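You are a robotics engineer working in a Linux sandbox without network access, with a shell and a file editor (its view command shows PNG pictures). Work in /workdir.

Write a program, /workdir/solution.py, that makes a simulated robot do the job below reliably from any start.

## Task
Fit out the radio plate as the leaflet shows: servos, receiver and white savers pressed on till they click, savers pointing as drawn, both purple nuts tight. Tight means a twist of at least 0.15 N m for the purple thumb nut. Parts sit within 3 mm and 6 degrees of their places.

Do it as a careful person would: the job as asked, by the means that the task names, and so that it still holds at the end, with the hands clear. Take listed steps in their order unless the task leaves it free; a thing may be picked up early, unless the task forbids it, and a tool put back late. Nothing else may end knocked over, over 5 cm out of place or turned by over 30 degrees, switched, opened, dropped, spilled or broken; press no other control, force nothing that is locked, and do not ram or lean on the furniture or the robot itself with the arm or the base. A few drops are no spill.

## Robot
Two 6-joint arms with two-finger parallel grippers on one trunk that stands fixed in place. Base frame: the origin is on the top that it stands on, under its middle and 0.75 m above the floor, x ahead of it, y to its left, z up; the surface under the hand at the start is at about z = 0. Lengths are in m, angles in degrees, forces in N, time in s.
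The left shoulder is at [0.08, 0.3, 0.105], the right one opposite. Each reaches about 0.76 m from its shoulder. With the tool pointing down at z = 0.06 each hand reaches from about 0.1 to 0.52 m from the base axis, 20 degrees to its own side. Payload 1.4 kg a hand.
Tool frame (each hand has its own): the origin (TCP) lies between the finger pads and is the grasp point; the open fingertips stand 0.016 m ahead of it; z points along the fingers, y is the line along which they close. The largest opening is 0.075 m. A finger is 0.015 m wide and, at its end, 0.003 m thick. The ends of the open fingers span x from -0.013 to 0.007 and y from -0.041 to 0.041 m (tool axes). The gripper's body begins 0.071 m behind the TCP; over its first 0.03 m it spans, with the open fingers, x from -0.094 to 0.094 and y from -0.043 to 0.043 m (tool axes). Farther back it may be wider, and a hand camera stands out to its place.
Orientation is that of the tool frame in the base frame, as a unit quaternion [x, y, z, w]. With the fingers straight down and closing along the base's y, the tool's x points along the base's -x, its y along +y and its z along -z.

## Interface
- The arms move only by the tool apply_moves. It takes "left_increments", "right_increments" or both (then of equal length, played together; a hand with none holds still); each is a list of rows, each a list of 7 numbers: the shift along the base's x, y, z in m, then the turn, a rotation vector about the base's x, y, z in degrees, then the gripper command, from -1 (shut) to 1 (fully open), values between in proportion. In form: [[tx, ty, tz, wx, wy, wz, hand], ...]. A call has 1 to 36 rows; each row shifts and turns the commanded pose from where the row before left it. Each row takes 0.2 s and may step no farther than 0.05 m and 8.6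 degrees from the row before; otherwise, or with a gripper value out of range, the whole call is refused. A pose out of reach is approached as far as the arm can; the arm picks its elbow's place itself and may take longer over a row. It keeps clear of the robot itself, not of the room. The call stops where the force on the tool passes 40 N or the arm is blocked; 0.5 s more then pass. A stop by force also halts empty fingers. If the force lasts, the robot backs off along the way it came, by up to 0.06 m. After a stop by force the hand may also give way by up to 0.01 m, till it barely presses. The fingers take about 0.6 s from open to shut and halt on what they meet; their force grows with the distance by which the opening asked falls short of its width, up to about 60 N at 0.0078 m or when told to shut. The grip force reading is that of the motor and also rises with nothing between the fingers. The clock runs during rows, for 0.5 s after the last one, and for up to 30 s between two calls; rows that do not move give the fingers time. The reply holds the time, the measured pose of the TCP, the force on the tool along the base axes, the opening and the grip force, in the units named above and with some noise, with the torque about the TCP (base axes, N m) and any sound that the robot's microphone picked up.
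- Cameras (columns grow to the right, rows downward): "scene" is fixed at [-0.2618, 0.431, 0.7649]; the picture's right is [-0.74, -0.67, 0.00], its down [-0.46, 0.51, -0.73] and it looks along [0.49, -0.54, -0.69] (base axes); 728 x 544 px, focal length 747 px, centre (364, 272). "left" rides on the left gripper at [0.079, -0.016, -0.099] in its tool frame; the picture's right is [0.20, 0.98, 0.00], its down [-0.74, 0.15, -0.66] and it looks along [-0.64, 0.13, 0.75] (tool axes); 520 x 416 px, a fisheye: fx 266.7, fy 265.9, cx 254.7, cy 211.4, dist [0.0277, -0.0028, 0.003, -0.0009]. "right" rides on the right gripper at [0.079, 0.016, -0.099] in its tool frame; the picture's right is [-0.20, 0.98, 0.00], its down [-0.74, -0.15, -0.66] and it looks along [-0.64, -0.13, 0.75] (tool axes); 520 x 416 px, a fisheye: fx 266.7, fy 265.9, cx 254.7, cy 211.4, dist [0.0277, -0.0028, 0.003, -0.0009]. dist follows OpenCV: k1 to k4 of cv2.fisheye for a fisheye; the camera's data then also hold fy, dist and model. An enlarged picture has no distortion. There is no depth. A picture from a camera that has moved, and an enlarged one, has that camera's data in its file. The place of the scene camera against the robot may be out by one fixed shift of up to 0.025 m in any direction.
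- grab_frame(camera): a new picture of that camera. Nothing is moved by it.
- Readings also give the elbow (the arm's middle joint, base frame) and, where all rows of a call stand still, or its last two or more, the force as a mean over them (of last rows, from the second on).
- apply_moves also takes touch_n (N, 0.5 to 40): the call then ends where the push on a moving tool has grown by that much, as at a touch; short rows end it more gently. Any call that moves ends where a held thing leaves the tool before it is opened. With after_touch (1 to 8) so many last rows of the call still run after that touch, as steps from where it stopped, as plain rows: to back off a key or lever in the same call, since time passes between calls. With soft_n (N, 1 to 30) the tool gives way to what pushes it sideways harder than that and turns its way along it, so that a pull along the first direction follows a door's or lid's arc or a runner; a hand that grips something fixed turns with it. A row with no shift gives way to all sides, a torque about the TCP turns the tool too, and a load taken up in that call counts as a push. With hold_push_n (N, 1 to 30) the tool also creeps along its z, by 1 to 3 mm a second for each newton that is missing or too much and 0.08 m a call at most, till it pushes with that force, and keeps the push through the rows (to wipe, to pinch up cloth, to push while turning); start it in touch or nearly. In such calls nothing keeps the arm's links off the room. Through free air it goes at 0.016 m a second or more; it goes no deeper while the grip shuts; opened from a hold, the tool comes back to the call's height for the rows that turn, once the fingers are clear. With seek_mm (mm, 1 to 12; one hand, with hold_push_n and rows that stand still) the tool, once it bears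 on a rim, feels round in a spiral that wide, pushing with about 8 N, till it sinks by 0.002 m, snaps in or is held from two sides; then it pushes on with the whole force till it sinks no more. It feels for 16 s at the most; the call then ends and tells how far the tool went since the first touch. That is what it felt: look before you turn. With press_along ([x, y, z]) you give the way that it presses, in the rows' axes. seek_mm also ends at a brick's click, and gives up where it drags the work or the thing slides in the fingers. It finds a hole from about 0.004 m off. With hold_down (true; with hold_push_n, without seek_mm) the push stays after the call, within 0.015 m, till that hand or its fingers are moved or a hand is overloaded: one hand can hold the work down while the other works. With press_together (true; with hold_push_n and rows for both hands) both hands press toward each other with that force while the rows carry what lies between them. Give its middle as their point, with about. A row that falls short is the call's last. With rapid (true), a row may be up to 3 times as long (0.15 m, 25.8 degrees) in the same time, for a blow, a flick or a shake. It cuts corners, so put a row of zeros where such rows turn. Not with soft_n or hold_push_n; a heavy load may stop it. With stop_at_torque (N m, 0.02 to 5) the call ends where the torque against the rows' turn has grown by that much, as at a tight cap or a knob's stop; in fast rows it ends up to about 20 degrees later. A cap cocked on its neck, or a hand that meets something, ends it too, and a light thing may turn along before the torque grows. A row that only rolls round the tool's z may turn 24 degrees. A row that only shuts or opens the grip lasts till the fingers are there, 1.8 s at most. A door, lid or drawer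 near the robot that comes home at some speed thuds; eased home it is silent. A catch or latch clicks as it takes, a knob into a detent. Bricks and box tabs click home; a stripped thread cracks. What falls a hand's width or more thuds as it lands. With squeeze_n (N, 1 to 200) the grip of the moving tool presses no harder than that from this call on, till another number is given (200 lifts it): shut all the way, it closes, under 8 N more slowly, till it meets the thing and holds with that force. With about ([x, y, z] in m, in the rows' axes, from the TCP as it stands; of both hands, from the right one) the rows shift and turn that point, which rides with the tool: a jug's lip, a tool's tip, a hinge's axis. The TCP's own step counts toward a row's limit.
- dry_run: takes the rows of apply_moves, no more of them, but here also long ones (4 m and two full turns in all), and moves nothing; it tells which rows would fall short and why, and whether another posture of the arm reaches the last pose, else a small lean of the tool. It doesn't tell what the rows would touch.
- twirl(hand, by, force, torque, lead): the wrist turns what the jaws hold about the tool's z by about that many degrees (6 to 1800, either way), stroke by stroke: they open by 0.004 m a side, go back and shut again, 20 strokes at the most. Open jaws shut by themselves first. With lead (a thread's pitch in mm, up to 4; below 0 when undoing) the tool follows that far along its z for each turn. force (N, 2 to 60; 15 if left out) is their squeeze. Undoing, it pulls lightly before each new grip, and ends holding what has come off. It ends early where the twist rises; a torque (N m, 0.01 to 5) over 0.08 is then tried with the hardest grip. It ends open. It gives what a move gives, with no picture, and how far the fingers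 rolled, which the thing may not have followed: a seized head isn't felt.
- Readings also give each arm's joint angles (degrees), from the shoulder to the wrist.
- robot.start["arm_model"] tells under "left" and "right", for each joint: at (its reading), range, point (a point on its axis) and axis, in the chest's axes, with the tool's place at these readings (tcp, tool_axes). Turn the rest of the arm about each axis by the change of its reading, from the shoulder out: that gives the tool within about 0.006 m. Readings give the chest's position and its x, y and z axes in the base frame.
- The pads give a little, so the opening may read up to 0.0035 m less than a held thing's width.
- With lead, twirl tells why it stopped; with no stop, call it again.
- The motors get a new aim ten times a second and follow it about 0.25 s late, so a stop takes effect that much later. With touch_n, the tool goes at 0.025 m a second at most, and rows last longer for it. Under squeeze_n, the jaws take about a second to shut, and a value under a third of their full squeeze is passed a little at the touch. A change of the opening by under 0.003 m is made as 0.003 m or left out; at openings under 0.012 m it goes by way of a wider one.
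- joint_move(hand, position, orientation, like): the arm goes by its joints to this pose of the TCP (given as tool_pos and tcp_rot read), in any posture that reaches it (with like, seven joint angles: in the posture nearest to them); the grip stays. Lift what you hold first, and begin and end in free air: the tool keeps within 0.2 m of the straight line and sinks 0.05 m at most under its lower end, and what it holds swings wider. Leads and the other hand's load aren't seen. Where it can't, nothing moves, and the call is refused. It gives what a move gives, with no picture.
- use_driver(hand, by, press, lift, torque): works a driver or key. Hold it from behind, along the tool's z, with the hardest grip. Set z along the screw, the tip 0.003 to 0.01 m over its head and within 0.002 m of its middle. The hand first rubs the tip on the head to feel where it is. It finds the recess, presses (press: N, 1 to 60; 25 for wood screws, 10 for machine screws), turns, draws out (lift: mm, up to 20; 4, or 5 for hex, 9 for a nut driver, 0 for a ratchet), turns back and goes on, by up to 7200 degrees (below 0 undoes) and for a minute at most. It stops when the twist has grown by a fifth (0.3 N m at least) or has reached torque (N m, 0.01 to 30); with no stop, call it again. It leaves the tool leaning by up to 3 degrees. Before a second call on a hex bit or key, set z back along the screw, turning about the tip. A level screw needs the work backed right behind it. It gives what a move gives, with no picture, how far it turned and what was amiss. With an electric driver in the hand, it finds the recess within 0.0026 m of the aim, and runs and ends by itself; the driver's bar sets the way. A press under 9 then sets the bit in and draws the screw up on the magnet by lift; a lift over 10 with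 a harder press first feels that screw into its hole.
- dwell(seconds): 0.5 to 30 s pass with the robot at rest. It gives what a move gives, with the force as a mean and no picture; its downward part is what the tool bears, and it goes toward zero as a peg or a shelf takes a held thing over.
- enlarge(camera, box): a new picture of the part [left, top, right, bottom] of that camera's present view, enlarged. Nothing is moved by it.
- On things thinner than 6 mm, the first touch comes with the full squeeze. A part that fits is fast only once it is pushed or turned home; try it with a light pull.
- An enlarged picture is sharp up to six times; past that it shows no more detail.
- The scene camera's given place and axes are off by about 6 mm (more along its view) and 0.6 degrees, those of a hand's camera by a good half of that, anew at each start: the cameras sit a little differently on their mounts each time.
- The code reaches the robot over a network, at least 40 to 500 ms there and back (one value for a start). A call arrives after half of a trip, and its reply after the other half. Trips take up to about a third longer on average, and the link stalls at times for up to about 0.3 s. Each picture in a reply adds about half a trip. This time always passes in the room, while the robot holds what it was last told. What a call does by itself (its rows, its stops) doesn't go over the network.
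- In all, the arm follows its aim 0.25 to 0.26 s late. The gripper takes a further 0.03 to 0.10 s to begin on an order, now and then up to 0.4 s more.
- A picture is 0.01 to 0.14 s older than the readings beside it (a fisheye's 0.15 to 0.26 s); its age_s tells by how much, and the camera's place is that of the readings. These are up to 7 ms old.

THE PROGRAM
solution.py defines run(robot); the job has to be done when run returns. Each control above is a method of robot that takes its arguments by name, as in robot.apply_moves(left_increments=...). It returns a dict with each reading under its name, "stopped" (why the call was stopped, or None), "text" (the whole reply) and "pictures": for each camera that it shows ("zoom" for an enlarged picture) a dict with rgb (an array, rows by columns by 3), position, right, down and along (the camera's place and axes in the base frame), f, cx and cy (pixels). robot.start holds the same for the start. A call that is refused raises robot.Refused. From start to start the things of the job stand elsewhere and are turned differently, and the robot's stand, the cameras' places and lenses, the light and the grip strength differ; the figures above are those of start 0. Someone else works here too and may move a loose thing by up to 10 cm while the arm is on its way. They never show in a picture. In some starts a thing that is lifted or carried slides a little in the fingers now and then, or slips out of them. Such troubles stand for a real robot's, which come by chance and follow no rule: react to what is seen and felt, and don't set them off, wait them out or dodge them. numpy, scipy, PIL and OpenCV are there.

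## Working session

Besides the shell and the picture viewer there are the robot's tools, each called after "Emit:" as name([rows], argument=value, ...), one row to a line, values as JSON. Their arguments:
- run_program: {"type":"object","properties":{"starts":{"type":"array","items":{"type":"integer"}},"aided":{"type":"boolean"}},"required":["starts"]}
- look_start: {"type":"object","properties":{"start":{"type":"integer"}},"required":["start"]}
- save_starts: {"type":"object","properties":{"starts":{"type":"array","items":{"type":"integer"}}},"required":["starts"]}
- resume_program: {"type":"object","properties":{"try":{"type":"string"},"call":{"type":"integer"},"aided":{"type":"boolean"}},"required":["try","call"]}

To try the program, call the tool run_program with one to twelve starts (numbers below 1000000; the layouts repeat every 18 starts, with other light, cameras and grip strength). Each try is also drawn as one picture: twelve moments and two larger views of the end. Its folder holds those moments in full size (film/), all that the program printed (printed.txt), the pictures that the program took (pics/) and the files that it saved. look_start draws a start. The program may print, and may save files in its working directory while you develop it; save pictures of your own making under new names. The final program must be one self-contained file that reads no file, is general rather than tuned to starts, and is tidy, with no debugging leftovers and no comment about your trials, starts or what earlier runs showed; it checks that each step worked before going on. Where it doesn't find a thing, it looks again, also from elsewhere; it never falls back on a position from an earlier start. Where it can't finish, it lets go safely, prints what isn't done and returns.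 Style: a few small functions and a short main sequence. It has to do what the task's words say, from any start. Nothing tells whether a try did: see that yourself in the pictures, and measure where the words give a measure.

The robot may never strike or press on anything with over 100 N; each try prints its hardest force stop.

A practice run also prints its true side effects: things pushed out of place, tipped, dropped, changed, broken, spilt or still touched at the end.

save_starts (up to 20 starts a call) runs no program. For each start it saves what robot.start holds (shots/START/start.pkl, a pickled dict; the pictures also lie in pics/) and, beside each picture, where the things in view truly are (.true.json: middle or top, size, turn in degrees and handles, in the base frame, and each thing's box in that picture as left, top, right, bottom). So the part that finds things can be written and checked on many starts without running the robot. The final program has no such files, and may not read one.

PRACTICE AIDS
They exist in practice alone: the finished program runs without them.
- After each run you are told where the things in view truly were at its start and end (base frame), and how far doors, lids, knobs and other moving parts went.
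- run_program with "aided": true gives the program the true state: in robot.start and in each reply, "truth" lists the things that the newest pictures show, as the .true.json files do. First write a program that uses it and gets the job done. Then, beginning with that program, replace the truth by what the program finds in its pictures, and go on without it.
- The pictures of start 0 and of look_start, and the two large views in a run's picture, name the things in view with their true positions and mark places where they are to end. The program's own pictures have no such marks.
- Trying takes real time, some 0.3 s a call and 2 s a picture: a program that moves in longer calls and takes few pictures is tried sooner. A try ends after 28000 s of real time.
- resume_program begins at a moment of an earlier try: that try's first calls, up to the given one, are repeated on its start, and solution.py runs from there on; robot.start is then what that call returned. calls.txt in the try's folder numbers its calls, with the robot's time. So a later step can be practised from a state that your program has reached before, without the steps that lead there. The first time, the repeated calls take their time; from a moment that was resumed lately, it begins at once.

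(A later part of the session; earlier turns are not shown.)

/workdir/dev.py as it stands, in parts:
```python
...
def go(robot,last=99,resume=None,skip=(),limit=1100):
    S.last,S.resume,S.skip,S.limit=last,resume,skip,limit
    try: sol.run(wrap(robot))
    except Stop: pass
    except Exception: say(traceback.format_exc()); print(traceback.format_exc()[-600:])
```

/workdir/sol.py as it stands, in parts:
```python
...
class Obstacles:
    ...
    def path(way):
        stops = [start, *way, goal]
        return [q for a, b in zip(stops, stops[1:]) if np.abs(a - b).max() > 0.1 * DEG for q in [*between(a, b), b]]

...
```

Emit:
run_program(starts=[300,301,302,303,304,305,306,307,308,309,310,311])

```text
start 300: the program ran to its end; ended at 1631 s after 679 calls; force stops 0; side effects: none; picture: runs/047_start300/film.png
truly, at the start (base frame, m): radio plate middle [0.187, -0.089, 0.045], turned -114.0 degrees; orange battery pack middle [0.329, -0.06, 0.015], turned 92.0 degrees; yellow battery bar middle [0.343, -0.348, 0.004], turned -99.0 degrees; blue servo middle [0.325, -0.135, 0.01], turned 28.0 degrees; white servo saver middle [0.42, -0.322, 0.006], turned 78.0 degrees; red servo middle [0.32, 0.078, 0.01], turned 41.0 degrees; white servo saver middle [0.182, 0.067, 0.006], turned -138.0 degrees; green receiver middle [0.36, -0.235, 0.009], turned 0.0 degrees; purple thumb nut middle [0.338, 0.006, 0.008], turned 51.0 degrees; purple thumb nut middle [0.489, -0.354, 0.008], turned 131.0 degrees; intake trumpet middle [0.409, 0.273, 0.021], turned -90.0 degrees; intake trumpet middle [0.405, 0.325, 0.021], turned -90.0 degrees; intake trumpet middle [0.405, 0.221, 0.021], turned -90.0 degrees; brass thumb nut middle [0.47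, 0.31, 0.008], turned -90.0 degrees; cylinder head middle [0.324, 0.25, 0.017], turned -90.0 degrees; brass thumb nut middle [0.47, 0.245, 0.008], turned -90.0 degrees
truly, at the end (base frame, m): radio plate middle [0.187, -0.09, 0.045], turned -116.0 degrees; orange battery pack middle [0.158, -0.149, 0.057], turned 64.0 degrees; yellow battery bar middle [0.158, -0.15, 0.076], turned -116.0 degrees; blue servo middle [0.219, -0.024, 0.038], turned -116.0 degrees; white servo saver middle [0.183, -0.055, 0.062], turned -115.0 degrees; red servo middle [0.2, -0.063, 0.038], turned -116.0 degrees; white servo saver middle [0.202, -0.016, 0.062], turned -115.0 degrees; green receiver middle [0.181, -0.103, 0.052], turned -116.0 degrees; purple thumb nut middle [0.19, -0.165, 0.087], turned -136.0 degrees; purple thumb nut middle [0.127, -0.135, 0.087], turned -113.0 degrees; intake trumpet middle [0.409, 0.273, 0.021], turned -90.0 degrees; intake trumpet middle [0.405, 0.325, 0.021], turned -90.0 degrees; intake trumpet middle [0.405, 0.221, 0.021], turned -90.0 degrees; brass thumb nut middle [0.47, 0.31, 0.008], turned -90.0 degrees; cylinder head middle [0.324, 0.25, 0.017], turned -90.0 degrees; brass thumb nut middle [0.47, 0.245, 0.008], turned -90.0 degrees
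Setback with the battery bar: it does not lie as it did.
The radio plate is fitted out.

start 301: the program ran to its end; ended at 1673 s after 759 calls; force stops 0; side effects: none; picture: runs/047_start301/film.png
truly, at the start (base frame, m): radio plate middle [0.183, -0.081, 0.045], turned -175.0 degrees; orange battery pack middle [0.412, -0.244, 0.015], turned -64.0 degrees; yellow battery bar middle [0.437, -0.307, 0.004], turned -102.0 degrees; blue servo middle [0.494, -0.035, 0.01], turned -65.0 degrees; white servo saver middle [0.282, -0.266, 0.006], turned -49.0 degrees; red servo middle [0.379, 0.055, 0.01], turned -75.0 degrees; white servo saver middle [0.345, -0.059, 0.006], turned 172.0 degrees; green receiver middle [0.472, -0.182, 0.009], turned 110.0 degrees; purple thumb nut middle [0.497, -0.254, 0.008], turned 112.0 degrees; purple thumb nut middle [0.347, -0.175, 0.008], turned -1.0 degrees; intake trumpet middle [0.409, 0.273, 0.021], turned -90.0 degrees; intake trumpet middle [0.405, 0.325, 0.021], turned -90.0 degrees; intake trumpet middle [0.405, 0.221, 0.021], turned -90.0 degrees; brass thumb nut middle [0.47, 0.31, 0.008], turned -90.0 degrees; cylinder head middle [0.324, 0.25, 0.017], turned -90.0 degrees; brass thumb nut middle [0.47, 0.245, 0.008], turned -90.0 degrees
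truly, at the end (base frame, m): radio plate middle [0.182, -0.082, 0.045], turned -175.0 degrees; orange battery pack middle [0.117, -0.088, 0.057], turned 5.0 degrees; yellow battery bar middle [0.117, -0.088, 0.076], turned 5.0 degrees; blue servo middle [0.256, -0.075, 0.038], turned -175.0 degrees; white servo saver middle [0.254, -0.057, 0.062], turned -175.0 degrees; red servo middle [0.212, -0.079, 0.038], turned -175.0 degrees; white servo saver middle [0.211, -0.061, 0.062], turned -175.0 degrees; green receiver middle [0.168, -0.083, 0.052], turned -175.0 degrees; purple thumb nut middle [0.12, -0.123, 0.087], turned 126.0 degrees; purple thumb nut middle [0.114, -0.053, 0.087], turned 120.0 degrees; intake trumpet middle [0.409, 0.273, 0.021], turned -90.0 degrees; intake trumpet middle [0.405, 0.325, 0.021], turned -90.0 degrees; intake trumpet middle [0.405, 0.221, 0.021], turned -90.0 degrees; brass thumb nut middle [0.47, 0.31, 0.008], turned -90.0 degrees; cylinder head middle [0.324, 0.25, 0.017], turned -90.0 degrees; brass thumb nut middle [0.47, 0.245, 0.008], turned -90.0 degrees
Setback with the steering servo: it does not lie as it did.
The radio plate is fitted out.

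start 302: the program ran to its end; ended at 1371 s after 655 calls; force stops 0; side effects: none; picture: runs/047_start302/film.png
truly, at the start (base frame, m): radio plate middle [0.316, -0.188, 0.045], turned -81.0 degrees; orange battery pack middle [0.17, -0.206, 0.015], turned 44.0 degrees; yellow battery bar middle [0.33, -0.356, 0.004], turned -77.0 degrees; blue servo middle [0.479, -0.212, 0.01], turned -177.0 degrees; white servo saver middle [0.505, -0.069, 0.006], turned 107.0 degrees; red servo middle [0.434, -0.008, 0.01], turned -138.0 degrees; white servo saver middle [0.337, 0.053, 0.006], turned 18.0 degrees; green receiver middle [0.337, -0.032, 0.009], turned -82.0 degrees; purple thumb nut middle [0.408, -0.409, 0.008], turned 96.0 degrees; purple thumb nut middle [0.429, -0.299, 0.008], turned 96.0 degrees; intake trumpet middle [0.405, 0.275, 0.021], turned -90.0 degrees; intake trumpet middle [0.409, 0.223, 0.021], turned -90.0 degrees; brass thumb nut middle [0.47, 0.26, 0.008], turned -90.0 degrees; intake trumpet middle [0.405, 0.171, 0.021], turned -90.0 degrees; cylinder head middle [0.324, 0.2, 0.017], turned -90.0 degrees; brass thumb nut middle [0.47, 0.195, 0.008], turned -90.0 degrees
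truly, at the end (base frame, m): radio plate middle [0.316, -0.188, 0.045], turned -81.0 degrees; orange battery pack middle [0.325, -0.253, 0.057], turned 99.0 degrees; yellow battery bar middle [0.325, -0.253, 0.076], turned -81.0 degrees; blue servo middle [0.304, -0.115, 0.038], turned -82.0 degrees; white servo saver middle [0.286, -0.118, 0.062], turned -81.0 degrees; red servo middle [0.311, -0.158, 0.038], turned -82.0 degrees; white servo saver middle [0.293, -0.161, 0.062], turned -81.0 degrees; green receiver middle [0.318, -0.202, 0.052], turned -81.0 degrees; purple thumb nut middle [0.36, -0.248, 0.087], turned 177.0 degrees; purple thumb nut middle [0.291, -0.259, 0.087], turned 158.0 degrees; cylinder head middle [0.324, 0.2, 0.017], turned -90.0 degrees; intake trumpet middle [0.409, 0.223, 0.021], turned -90.0 degrees; intake trumpet middle [0.405, 0.171, 0.021], turned -90.0 degrees; brass thumb nut middle [0.47, 0.26, 0.008], turned -90.0 degrees; brass thumb nut middle [0.47, 0.195, 0.008], turned -90.0 degrees; intake trumpet middle [0.409, 0.119, 0.021], turned -90.0 degrees
The radio plate is fitted out.

start 303: the program ran to its end; ended at 1708 s after 817 calls; force stops 0; side effects: none; picture: runs/047_start303/film.png
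truly, at the start (base frame, m): radio plate middle [0.334, -0.134, 0.045], turned -90.0 degrees; orange battery pack middle [0.142, -0.228, 0.015], turned 155.0 degrees; yellow battery bar middle [0.229, -0.369, 0.004], turned -103.0 degrees; blue servo middle [0.431, 0.076, 0.01], turned 29.0 degrees; white servo saver middle [0.421, -0.271, 0.006], turned 35.0 degrees; red servo middle [0.228, -0.184, 0.01], turned -81.0 degrees; white servo saver middle [0.494, -0.18, 0.006], turned 170.0 degrees; green receiver middle [0.176, 0.001, 0.009], turned 4.0 degrees; purple thumb nut middle [0.436, -0.003, 0.008], turned -59.0 degrees; purple thumb nut middle [0.402, -0.345, 0.008], turned -117.0 degrees; intake trumpet middle [0.409, 0.273, 0.021], turned -90.0 degrees; intake trumpet middle [0.405, 0.325, 0.021], turned -90.0 degrees; intake trumpet middle [0.405, 0.221, 0.021], turned -90.0 degrees; brass thumb nut middle [0.47, 0.31, 0.008], turned -90.0 degrees; cylinder head middle [0.324, 0.25, 0.017], turned -90.0 degrees; brass thumb nut middle [0.47, 0.245, 0.008], turned -90.0 degrees
truly, at the end (base frame, m): radio plate middle [0.334, -0.134, 0.045], turned -91.0 degrees; orange battery pack middle [0.333, -0.2, 0.057], turned -91.0 degrees; yellow battery bar middle [0.333, -0.2, 0.076], turned -91.0 degrees; blue servo middle [0.335, -0.06, 0.038], turned -91.0 degrees; white servo saver middle [0.316, -0.104, 0.062], turned -90.0 degrees; red servo middle [0.334, -0.104, 0.038], turned -91.0 degrees; white servo saver middle [0.317, -0.06, 0.062], turned -91.0 degrees; green receiver middle [0.334, -0.148, 0.052], turned -91.0 degrees; purple thumb nut middle [0.368, -0.2, 0.087], turned -140.0 degrees; purple thumb nut middle [0.298, -0.2, 0.087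], turned -44.0 degrees; cylinder head middle [0.324, 0.25, 0.017], turned -90.0 degrees; intake trumpet middle [0.405, 0.221, 0.021], turned -90.0 degrees; intake trumpet middle [0.409, 0.169, 0.021], turned -90.0 degrees; brass thumb nut middle [0.47, 0.31, 0.008], turned -90.0 degrees; brass thumb nut middle [0.47, 0.245, 0.008], turned -90.0 degrees; engine leaflet middle [0.639, 0.47, 0.133], turned -90.0 degrees
Setback with the speed servo: a move was cut short.
Setback with the speed servo: a move was cut short.
Setback with the speed servo: a move was cut short.
Setback with the speed servo: it does not lie as it did.
Setback with the battery: a move was cut short.
The radio plate is fitted out.

start 304: the program ran to its end; ended at 1965 s after 901 calls; force stops 0; side effects: none; picture: runs/047_start304/film.png
truly, at the start (base frame, m): radio plate middle [0.194, -0.059, 0.045], turned -177.0 degrees; orange battery pack middle [0.166, -0.201, 0.015], turned -144.0 degrees; yellow battery bar middle [0.318, -0.276, 0.004], turned -99.0 degrees; blue servo middle [0.239, 0.132, 0.01], turned -56.0 degrees; white servo saver middle [0.329, 0.02, 0.006], turned -110.0 degrees; red servo middle [0.394, 0.064, 0.01], turned 108.0 degrees; white servo saver middle [0.344, -0.063, 0.006], turned 65.0 degrees; green receiver middle [0.336, -0.194, 0.009], turned -84.0 degrees; purple thumb nut middle [0.354, 0.179, 0.008], turned -180.0 degrees; purple thumb nut middle [0.182, -0.284, 0.008], turned 120.0 degrees; intake trumpet middle [0.355, 0.271, 0.021], turned -90.0 degrees; intake trumpet middle [0.359, 0.323, 0.021], turned -90.0 degrees; brass thumb nut middle [0.42, 0.295, 0.008], turned -90.0 degrees; brass thumb nut middle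 [0.42, 0.36, 0.008], turned -90.0 degrees; intake trumpet middle [0.359, 0.219, 0.021], turned -90.0 degrees; intake trumpet middle [0.355, 0.375, 0.021], turned -90.0 degrees
truly, at the end (base frame, m): radio plate middle [0.194, -0.058, 0.045], turned -179.0 degrees; orange battery pack middle [0.128, -0.059, 0.057], turned 2.0 degrees; yellow battery bar middle [0.128, -0.06, 0.076], turned 2.0 degrees; blue servo middle [0.268, -0.056, 0.038], turned -179.0 degrees; white servo saver middle [0.268, -0.038, 0.062], turned -178.0 degrees; red servo middle [0.224, -0.057, 0.038], turned -179.0 degrees; white servo saver middle [0.224, -0.039, 0.062], turned -179.0 degrees; green receiver middle [0.18, -0.058, 0.052], turned -179.0 degrees; purple thumb nut middle [0.128, -0.024, 0.087], turned -174.0 degrees; purple thumb nut middle [0.129, -0.094, 0.087], turned 143.0 degrees; intake trumpet middle [0.355, 0.271, 0.021], turned -90.0 degrees; intake trumpet middle [0.359, 0.323, 0.021], turned -90.0 degrees; cylinder head middle [0.274, 0.3, 0.017], turned -90.0 degrees; intake trumpet middle [0.359, 0.219, 0.021], turned -90.0 degrees; brass thumb nut middle [0.42, 0.295, 0.008], turned -90.0 degrees; engine crankcase middle [0.295, 0.52, 0.07], turned -90.0 degrees
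The radio plate is fitted out.

start 305: the program ran to its end; ended at 1494 s after 692 calls; force stops 0; side effects: none; picture: runs/047_start305/film.png
truly, at the start (base frame, m): radio plate middle [0.27, -0.19, 0.045], turned -174.0 degrees; orange battery pack middle [0.472, -0.268, 0.015], turned 115.0 degrees; yellow battery bar middle [0.253, -0.351, 0.004], turned -115.0 degrees; blue servo middle [0.426, -0.033, 0.01], turned 11.0 degrees; white servo saver middle [0.298, 0.073, 0.006], turned 1.0 degrees; red servo middle [0.126, 0.086, 0.01], turned -54.0 degrees; white servo saver middle [0.248, 0.103, 0.006], turned -67.0 degrees; green receiver middle [0.412, -0.095, 0.009], turned 121.0 degrees; purple thumb nut middle [0.409, -0.16, 0.008], turned -119.0 degrees; purple thumb nut middle [0.46, -0.327, 0.008], turned -164.0 degrees; intake trumpet middle [0.409, 0.273, 0.021], turned -90.0 degrees; intake trumpet middle [0.405, 0.325, 0.021], turned -90.0 degrees; intake trumpet middle [0.405, 0.221, 0.021], turned -90.0 degrees; brass thumb nut middle [0.47, 0.31, 0.008], turned -90.0 degrees; cylinder head middle [0.324, 0.25, 0.017], turned -90.0 degrees; brass thumb nut middle [0.47, 0.245, 0.008], turned -90.0 degrees
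truly, at the end (base frame, m): radio plate middle [0.268, -0.189, 0.045], turned -174.0 degrees; orange battery pack middle [0.203, -0.197, 0.057], turned -174.0 degrees; yellow battery bar middle [0.203, -0.197, 0.076], turned 6.0 degrees; blue servo middle [0.342, -0.182, 0.038], turned -174.0 degrees; white servo saver middle [0.297, -0.168, 0.062], turned -174.0 degrees; red servo middle [0.298, -0.186, 0.038], turned -174.0 degrees; white servo saver middle [0.34, -0.164, 0.062], turned -175.0 degrees; green receiver middle [0.255, -0.191, 0.052], turned -174.0 degrees; purple thumb nut middle [0.206, -0.231, 0.087], turned -38.0 degrees; purple thumb nut middle [0.199, -0.161, 0.087], turned -54.0 degrees; intake trumpet middle [0.409, 0.273, 0.021], turned -90.0 degrees; intake trumpet middle [0.405, 0.325, 0.021], turned -90.0 degrees; intake trumpet middle [0.405, 0.221, 0.021], turned -90.0 degrees; brass thumb nut middle [0.47, 0.31, 0.008], turned -90.0 degrees; cylinder head middle [0.324, 0.25, 0.017], turned -90.0 degrees; brass thumb nut middle [0.47, 0.245, 0.008], turned -90.0 degrees
Setback with the steering servo: a move was cut short.
Setback with the steering servo: it does not lie as it did.
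The radio plate is fitted out.

start 306: the program ran to its end; ended at 1741 s after 748 calls; force stops 0; side effects: none; picture: runs/047_start306/film.png
truly, at the start (base frame, m): radio plate middle [0.155, -0.12, 0.045], turned -65.0 degrees; orange battery pack middle [0.278, -0.219, 0.015], turned -4.0 degrees; yellow battery bar middle [0.352, -0.147, 0.004], turned -64.0 degrees; blue servo middle [0.379, 0.07, 0.01], turned -31.0 degrees; white servo saver middle [0.065, 0.061, 0.006], turned -52.0 degrees; red servo middle [0.166, 0.069, 0.01], turned 44.0 degrees; white servo saver middle [0.328, -0.083, 0.006], turned 131.0 degrees; green receiver middle [0.277, -0.029, 0.009], turned -9.0 degrees; purple thumb nut middle [0.332, -0.217, 0.008], turned -94.0 degrees; purple thumb nut middle [0.368, -0.332, 0.008], turned 101.0 degrees; intake trumpet middle [0.355, 0.271, 0.021], turned -90.0 degrees; intake trumpet middle [0.359, 0.323, 0.021], turned -90.0 degrees; brass thumb nut middle [0.42, 0.295, 0.008], turned -90.0 degrees; intake trumpet middle [0.359, 0.219, 0.021], turned -90.0 degrees; brass thumb nut middle [0.42, 0.36, 0.008], turned -90.0 degrees; intake trumpet middle [0.355, 0.375, 0.021], turned -90.0 degrees
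truly, at the end (base frame, m): radio plate middle [0.155, -0.121, 0.045], turned -65.0 degrees; orange battery pack middle [0.183, -0.181, 0.057], turned -65.0 degrees; yellow battery bar middle [0.182, -0.18, 0.076], turned -65.0 degrees; blue servo middle [0.124, -0.053, 0.038], turned -65.0 degrees; white servo saver middle [0.107, -0.061, 0.062], turned -64.0 degrees; red servo middle [0.142, -0.093, 0.038], turned -65.0 degrees; white servo saver middle [0.125, -0.101, 0.062], turned -65.0 degrees; green receiver middle [0.161, -0.133, 0.052], turned -65.0 degrees; purple thumb nut middle [0.214, -0.166, 0.087], turned 73.0 degrees; purple thumb nut middle [0.151, -0.195, 0.087], turned -173.0 degrees; intake trumpet middle [0.359, 0.323, 0.021], turned -90.0 degrees; intake trumpet middle [0.355, 0.271, 0.021], turned -90.0 degrees; cylinder head middle [0.274, 0.3, 0.017], turned -90.0 degrees; intake trumpet middle [0.355, 0.375, 0.021], turned -90.0 degrees; intake trumpet middle [0.359, 0.219, 0.021], turned -90.0 degrees; brass thumb nut middle [0.42, 0.295, 0.008], turned -90.0 degrees
Setback with the steering servo: a move was cut short.
Setback with the steering servo: it does not lie as it did.
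Setback with the steering servo: a move was cut short.
The radio plate is fitted out.

start 307: the program ran to its end; ended at 2251 s after 991 calls; force stops 0; side effects: none; picture: runs/047_start307/film.png
truly, at the start (base frame, m): radio plate middle [0.186, 0.058, 0.045], turned -145.0 degrees; orange battery pack middle [0.305, -0.206, 0.015], turned -9.0 degrees; yellow battery bar middle [0.274, -0.328, 0.004], turned -87.0 degrees; blue servo middle [0.272, -0.114, 0.01], turned 117.0 degrees; white servo saver middle [0.215, -0.12, 0.006], turned 1.0 degrees; red servo middle [0.19, -0.215, 0.01], turned 64.0 degrees; white servo saver middle [0.335, -0.097, 0.006], turned -81.0 degrees; green receiver middle [0.367, 0.068, 0.009], turned 122.0 degrees; purple thumb nut middle [0.401, -0.142, 0.008], turned 30.0 degrees; purple thumb nut middle [0.397, -0.221, 0.008], turned 172.0 degrees; intake trumpet middle [0.355, 0.271, 0.021], turned -90.0 degrees; intake trumpet middle [0.359, 0.323, 0.021], turned -90.0 degrees; brass thumb nut middle [0.42, 0.295, 0.008], turned -90.0 degrees; intake trumpet middle [0.359, 0.219, 0.021], turned -90.0 degrees; brass thumb nut middle [0.42, 0.36, 0.008], turned -90.0 degrees; intake trumpet middle [0.355, 0.375, 0.021], turned -90.0 degrees
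truly, at the end (base frame, m): radio plate middle [0.184, 0.057, 0.045], turned -144.0 degrees; orange battery pack middle [0.131, 0.018, 0.057], turned 36.0 degrees; yellow battery bar middle [0.13, 0.018, 0.076], turned 36.0 degrees; blue servo middle [0.243, 0.101, 0.038], turned -143.0 degrees; white servo saver middle [0.197, 0.09, 0.062], turned -144.0 degrees; red servo middle [0.208, 0.075, 0.038], turned -143.0 degrees; white servo saver middle [0.232, 0.116, 0.062], turned -143.0 degrees; green receiver middle [0.172, 0.049, 0.052], turned -144.0 degrees; purple thumb nut middle [0.151, -0.01, 0.087], turned 37.0 degrees; purple thumb nut middle [0.11, 0.047, 0.087], turned -157.0 degrees; cylinder head middle [0.274, 0.3, 0.017], turned -90.0 degrees; intake trumpet middle [0.355, 0.271, 0.021], turned -90.0 degrees; intake trumpet middle [0.359, 0.323, 0.021], turned -90.0 degrees; intake trumpet middle [0.359, 0.219, 0.021], turned -90.0 degrees; brass thumb nut middle [0.42, 0.295, 0.008], turned -90.0 degrees; engine leaflet middle [0.589, 0.52, 0.133], turned -90.0 degrees
Setback with the battery: it does not lie as it did.
Setback with the battery: a move was cut short.
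Setback with the battery: it does not lie as it did.
Setback with the battery: a move was cut short.
Setback with the battery: it does not lie as it did.
Setback with the battery: a move was cut short.
Setback with the battery: it does not lie as it did.
Setback with the battery: it is not in the fingers as it should be.
Setback with the steering saver: a move was cut short.
The radio plate is fitted out.

start 308: the program ran to its end; ended at 1533 s after 678 calls; force stops 0; side effects: none; picture: runs/047_start308/film.png
truly, at the start (base frame, m): radio plate middle [0.182, -0.162, 0.045], turned -76.0 degrees; orange battery pack middle [0.378, -0.229, 0.015], turned -73.0 degrees; yellow battery bar middle [0.241, -0.343, 0.004], turned -85.0 degrees; blue servo middle [0.311, -0.136, 0.01], turned -110.0 degrees; white servo saver middle [0.385, -0.089, 0.006], turned -155.0 degrees; red servo middle [0.211, 0.065, 0.01], turned -171.0 degrees; white servo saver middle [0.079, 0.107, 0.006], turned -26.0 degrees; green receiver middle [0.384, -0.156, 0.009], turned 124.0 degrees; purple thumb nut middle [0.37, -0.017, 0.008], turned 63.0 degrees; purple thumb nut middle [0.358, -0.295, 0.008], turned -151.0 degrees; brass thumb nut middle [0.37, 0.31, 0.008], turned -90.0 degrees; brass thumb nut middle [0.37, 0.245, 0.008], turned -90.0 degrees; intake trumpet middle [0.309, 0.273, 0.021], turned -90.0 degrees; intake trumpet middle [0.305, 0.325, 0.021], turned -90.0 degrees; intake trumpet middle [0.305, 0.221, 0.021], turned -90.0 degrees; intake trumpet middle [0.309, 0.169, 0.021], turned -90.0 degrees
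truly, at the end (base frame, m): radio plate middle [0.185, -0.163, 0.045], turned -74.0 degrees; orange battery pack middle [0.203, -0.226, 0.057], turned -74.0 degrees; yellow battery bar middle [0.203, -0.226, 0.076], turned -74.0 degrees; blue servo middle [0.164, -0.092, 0.038], turned -74.0 degrees; white servo saver middle [0.159, -0.139, 0.062], turned -75.0 degrees; red servo middle [0.177, -0.134, 0.038], turned -74.0 degrees; white servo saver middle [0.147, -0.097, 0.062], turned -73.0 degrees; green receiver middle [0.189, -0.177, 0.052], turned -74.0 degrees; purple thumb nut middle [0.237, -0.217, 0.087], turned 178.0 degrees; purple thumb nut middle [0.17, -0.236, 0.087], turned 179.0 degrees; brass thumb nut middle [0.37, 0.31, 0.008], turned -90.0 degrees; brass thumb nut middle [0.37, 0.245, 0.008], turned -90.0 degrees; intake trumpet middle [0.309, 0.273, 0.021], turned -90.0 degrees; intake trumpet middle [0.305, 0.325, 0.021], turned -90.0 degrees; intake trumpet middle [0.305, 0.221, 0.021], turned -90.0 degrees; intake trumpet middle [0.309, 0.169, 0.021], turned -90.0 degrees
Setback with the speed saver: something is in the way.
The radio plate is fitted out.

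start 309: the program ran to its end; ended at 2441 s after 1034 calls; force stops 0; side effects: none; picture: runs/047_start309/film.png
truly, at the start (base frame, m): radio plate middle [0.255, -0.189, 0.045], turned -111.0 degrees; orange battery pack middle [0.307, 0.003, 0.015], turned -93.0 degrees; yellow battery bar middle [0.285, -0.35, 0.004], turned -63.0 degrees; blue servo middle [0.417, -0.019, 0.01], turned 112.0 degrees; white servo saver middle [0.408, -0.158, 0.006], turned -132.0 degrees; red servo middle [0.111, 0.03, 0.01], turned -134.0 degrees; white servo saver middle [0.428, 0.047, 0.006], turned 0.0 degrees; green receiver middle [0.482, -0.001, 0.009], turned -126.0 degrees; purple thumb nut middle [0.425, -0.296, 0.008], turned 162.0 degrees; purple thumb nut middle [0.209, -0.366, 0.008], turned 155.0 degrees; intake trumpet middle [0.409, 0.273, 0.021], turned -90.0 degrees; intake trumpet middle [0.405, 0.325, 0.021], turned -90.0 degrees; intake trumpet middle [0.405, 0.221, 0.021], turned -90.0 degrees; brass thumb nut middle [0.47, 0.31, 0.008], turned -90.0 degrees; cylinder head middle [0.324, 0.25, 0.017], turned -90.0 degrees; brass thumb nut middle [0.47, 0.245, 0.008], turned -90.0 degrees
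truly, at the end (base frame, m): radio plate middle [0.255, -0.191, 0.045], turned -112.0 degrees; orange battery pack middle [0.231, -0.252, 0.057], turned -112.0 degrees; yellow battery bar middle [0.231, -0.252, 0.076], turned -112.0 degrees; blue servo middle [0.283, -0.122, 0.038], turned -112.0 degrees; white servo saver middle [0.249, -0.156, 0.062], turned -112.0 degrees; red servo middle [0.266, -0.163, 0.038], turned -112.0 degrees; white servo saver middle [0.266, -0.115, 0.062], turned -111.0 degrees; green receiver middle [0.25, -0.204, 0.052], turned -112.0 degrees; purple thumb nut middle [0.198, -0.239, 0.087], turned -53.0 degrees; purple thumb nut middle [0.263, -0.265, 0.087], turned -134.0 degrees; cylinder head middle [0.324, 0.25, 0.017], turned -90.0 degrees; intake trumpet middle [0.409, 0.273, 0.021], turned -90.0 degrees; intake trumpet middle [0.409, 0.169, 0.021], turned -90.0 degrees; brass thumb nut middle [0.47, 0.245, 0.008], turned -90.0 degrees; radio plate leaflet middle [0.633, -0.15, 0.133], turned -89.0 degrees; engine leaflet middle [0.639, 0.47, 0.133], turned -90.0 degrees
Setback with the steering servo: a move was cut short.
Setback with the steering servo: it is not in the fingers as it should be.
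Setback with the speed servo: a move was cut short.
Setback with the receiver: something is in the way.
Setback with the speed saver: something is in the way.
The radio plate is fitted out.

start 310: the program ran to its end; ended at 1792 s after 703 calls; force stops 0; side effects: none; picture: runs/047_start310/film.png
truly, at the start (base frame, m): radio plate middle [0.209, -0.138, 0.045], turned 1.0 degrees; orange battery pack middle [0.409, -0.134, 0.015], turned 153.0 degrees; yellow battery bar middle [0.224, -0.33, 0.004], turned -97.0 degrees; blue servo middle [0.11, -0.006, 0.01], turned -34.0 degrees; white servo saver middle [0.444, 0.062, 0.006], turned 45.0 degrees; red servo middle [0.556, 0.098, 0.01], turned 126.0 degrees; white servo saver middle [0.342, -0.001, 0.006], turned 134.0 degrees; green receiver middle [0.351, -0.261, 0.009], turned -67.0 degrees; purple thumb nut middle [0.466, -0.113, 0.008], turned -86.0 degrees; purple thumb nut middle [0.368, -0.195, 0.008], turned 74.0 degrees; intake trumpet middle [0.409, 0.273, 0.021], turned -90.0 degrees; intake trumpet middle [0.405, 0.325, 0.021], turned -90.0 degrees; intake trumpet middle [0.405, 0.221, 0.021], turned -90.0 degrees; brass thumb nut middle [0.47, 0.31, 0.008], turned -90.0 degrees; cylinder head middle [0.324, 0.25, 0.017], turned -90.0 degrees; brass thumb nut middle [0.47, 0.245, 0.008], turned -90.0 degrees
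truly, at the end (base frame, m): radio plate middle [0.209, -0.138, 0.045], turned 1.0 degrees; orange battery pack middle [0.276, -0.138, 0.057], turned -179.0 degrees; yellow battery bar middle [0.275, -0.137, 0.076], turned 0.0 degrees; blue servo middle [0.135, -0.139, 0.038], turned 0.0 degrees; white servo saver middle [0.179, -0.157, 0.062], turned 1.0 degrees; red servo middle [0.179, -0.139, 0.038], turned 0.0 degrees; white servo saver middle [0.136, -0.157, 0.062], turned 1.0 degrees; green receiver middle [0.223, -0.138, 0.052], turned 1.0 degrees; purple thumb nut middle [0.275, -0.102, 0.087], turned -103.0 degrees; purple thumb nut middle [0.276, -0.172, 0.087], turned 92.0 degrees; cylinder head middle [0.324, 0.25, 0.017], turned -90.0 degrees; intake trumpet middle [0.405, 0.325, 0.021], turned -90.0 degrees; intake trumpet middle [0.409, 0.273, 0.021], turned -90.0 degrees; intake trumpet middle [0.405, 0.221, 0.021], turned -90.0 degrees; intake trumpet middle [0.409, 0.169, 0.021], turned -90.0 degrees; brass thumb nut middle [0.47, 0.31, 0.008], turned -90.0 degrees
The radio plate is fitted out.

start 311: the program ran to its end; ended at 1839 s after 809 calls; force stops 0; side effects: none; picture: runs/047_start311/film.png
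truly, at the start (base frame, m): radio plate middle [0.36, -0.178, 0.045], turned -7.0 degrees; orange battery pack middle [0.259, 0.005, 0.015], turned 75.0 degrees; yellow battery bar middle [0.269, -0.325, 0.004], turned -80.0 degrees; blue servo middle [0.155, -0.254, 0.01], turned 55.0 degrees; white servo saver middle [0.508, 0.143, 0.006], turned -149.0 degrees; red servo middle [0.164, 0.027, 0.01], turned -117.0 degrees; white servo saver middle [0.269, 0.067, 0.006], turned -15.0 degrees; green receiver middle [0.412, 0.06, 0.009], turned 144.0 degrees; purple thumb nut middle [0.357, -0.321, 0.008], turned 139.0 degrees; purple thumb nut middle [0.381, -0.079, 0.008], turned -14.0 degrees; intake trumpet middle [0.355, 0.271, 0.021], turned -90.0 degrees; intake trumpet middle [0.359, 0.323, 0.021], turned -90.0 degrees; brass thumb nut middle [0.42, 0.295, 0.008], turned -90.0 degrees; intake trumpet middle [0.359, 0.219, 0.021], turned -90.0 degrees; brass thumb nut middle [0.42, 0.36, 0.008], turned -90.0 degrees; intake trumpet middle [0.355, 0.375, 0.021], turned -90.0 degrees
truly, at the end (base frame, m): radio plate middle [0.36, -0.178, 0.045], turned -7.0 degrees; orange battery pack middle [0.426, -0.186, 0.057], turned -7.0 degrees; yellow battery bar middle [0.426, -0.186, 0.076], turned 173.0 degrees; blue servo middle [0.286, -0.168, 0.038], turned -8.0 degrees; white servo saver middle [0.328, -0.192, 0.062], turned -7.0 degrees; red servo middle [0.33, -0.174, 0.038], turned -7.0 degrees; white servo saver middle [0.284, -0.186, 0.062], turned -8.0 degrees; green receiver middle [0.374, -0.179, 0.052], turned -7.0 degrees; purple thumb nut middle [0.421, -0.221, 0.087], turned -142.0 degrees; purple thumb nut middle [0.43, -0.151, 0.087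], turned 69.0 degrees; intake trumpet middle [0.355, 0.271, 0.021], turned -90.0 degrees; cylinder head middle [0.274, 0.3, 0.017], turned -90.0 degrees; intake trumpet middle [0.359, 0.323, 0.021], turned -90.0 degrees; brass thumb nut middle [0.42, 0.295, 0.008], turned -90.0 degrees; brass thumb nut middle [0.42, 0.36, 0.008], turned -90.0 degrees; radio plate leaflet middle [0.594, -0.109, 0.133], turned -91.0 degrees
Setback with the steering servo: it is not in the fingers as it should be.
Setback with the steering servo: it does not lie as it did.
Setback with the speed servo: it is not in the fingers as it should be.
Setback with the speed saver: something is in the way.
The radio plate is fitted out.
```

```bash
cd /workdir && ls runs/047_start307 && ls runs/047_start307/pics | wc -l && head -5 runs/047_start307/calls.txt | cut -c1-300; for s in 300 301 303 305 306 307 308 309 311; do echo == $s; grep -n -i "stop\|left the\|thud\|block\|reach\|meet" runs/047_start$s/calls.txt | grep -v stop_at_torque | cut -c1-220 | head -12; done
```

```text
calls.txt
film
film.png
pics
printed.txt
solution.py
510
1 0.2 s grab_frame
2 4.5 s enlarge
3 5.1 s enlarge
4 5.6 s grab_frame
5 7.5 s apply_moves
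== 300
== 301
== 303
== 305
== 306
== 307
== 308
== 309
== 311
```

```bash
cd /workdir && for s in 303 305 306 307 309; do echo == $s; awk '{n=$1; k=$4; if(k=="joint_move") printf "%s ", n}' runs/047_start$s/calls.txt | cut -c1-400; echo; done; cat runs/047_start307/printed.txt | head -20; ls runs/047_start307/pics | head -8
```

```text
== 303
125 162 165 172 175 190 202 204 213 233 311 313 332 436 441 476 489 501 514 526 538 551 563 575 587 599 611 624 636 648 660 672 684 696 707 710 725 728 738 747 

== 305
56 70 72 83 101 103 121 168 183 337 370 383 397 409 421 434 446 459 472 485 497 510 522 535 547 560 572 585 596 599 609 619 629 

== 306
52 54 62 73 117 134 179 360 388 401 414 427 441 454 468 481 494 507 521 533 546 558 571 583 595 608 620 633 645 648 662 672 682 

== 307
59 74 152 168 236 253 255 265 279 282 291 307 321 324 335 352 363 366 462 488 500 512 524 537 548 560 572 585 596 608 620 631 643 655 666 678 690 703 717 731 743 756 768 779 791 805 816 827 839 851 863 875 879 890 904 913 923 931 

== 309
52 54 73 83 86 104 179 192 195 211 261 279 393 433 447 461 474 488 501 514 526 539 551 565 577 590 603 616 628 642 654 667 670 683 693 703 998 1006 

Setback with the battery: it does not lie as it did.
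Setback with the battery: a move was cut short.
Setback with the battery: it does not lie as it did.
Setback with the battery: a move was cut short.
Setback with the battery: it does not lie as it did.
Setback with the battery: a move was cut short.
Setback with the battery: it does not lie as it did.
Setback with the battery: it is not in the fingers as it should be.
Setback with the steering saver: a move was cut short.
The radio plate is fitted out.
000_left.json
000_left.png
000_right.json
000_right.png
000_scene.json
000_scene.png
001_scene.json
001_scene.png
```

View /workdir/runs/047_start307/film.png

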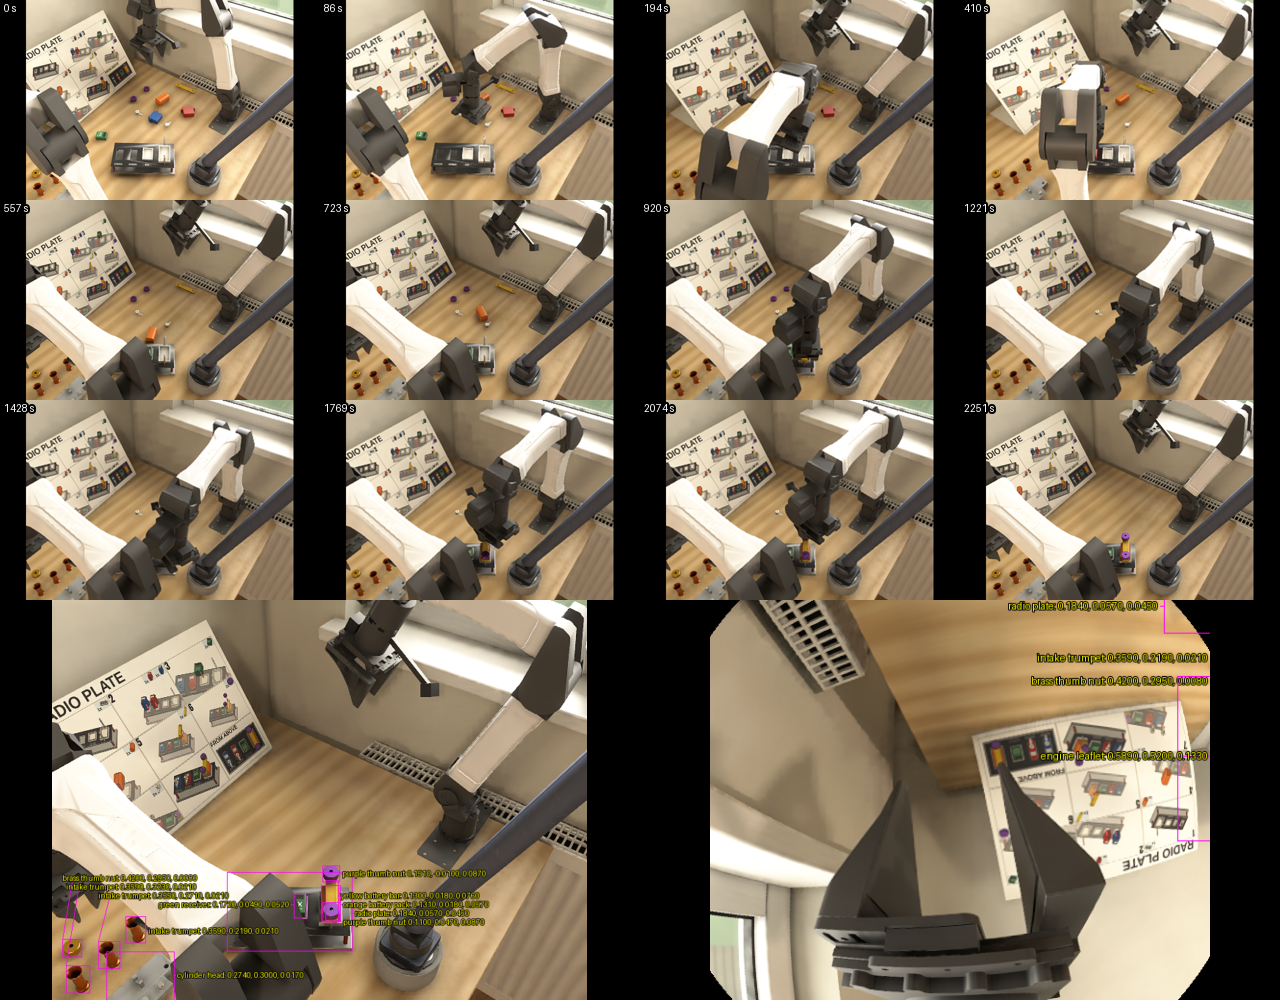

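```bash
cd /workdir && cat > solution.py <<'E'
import sys; sys.path.insert(0,'/workdir')
import dev
def run(robot): dev.go(robot,last=5,limit=1500)
E
```

```text
(no output)
```

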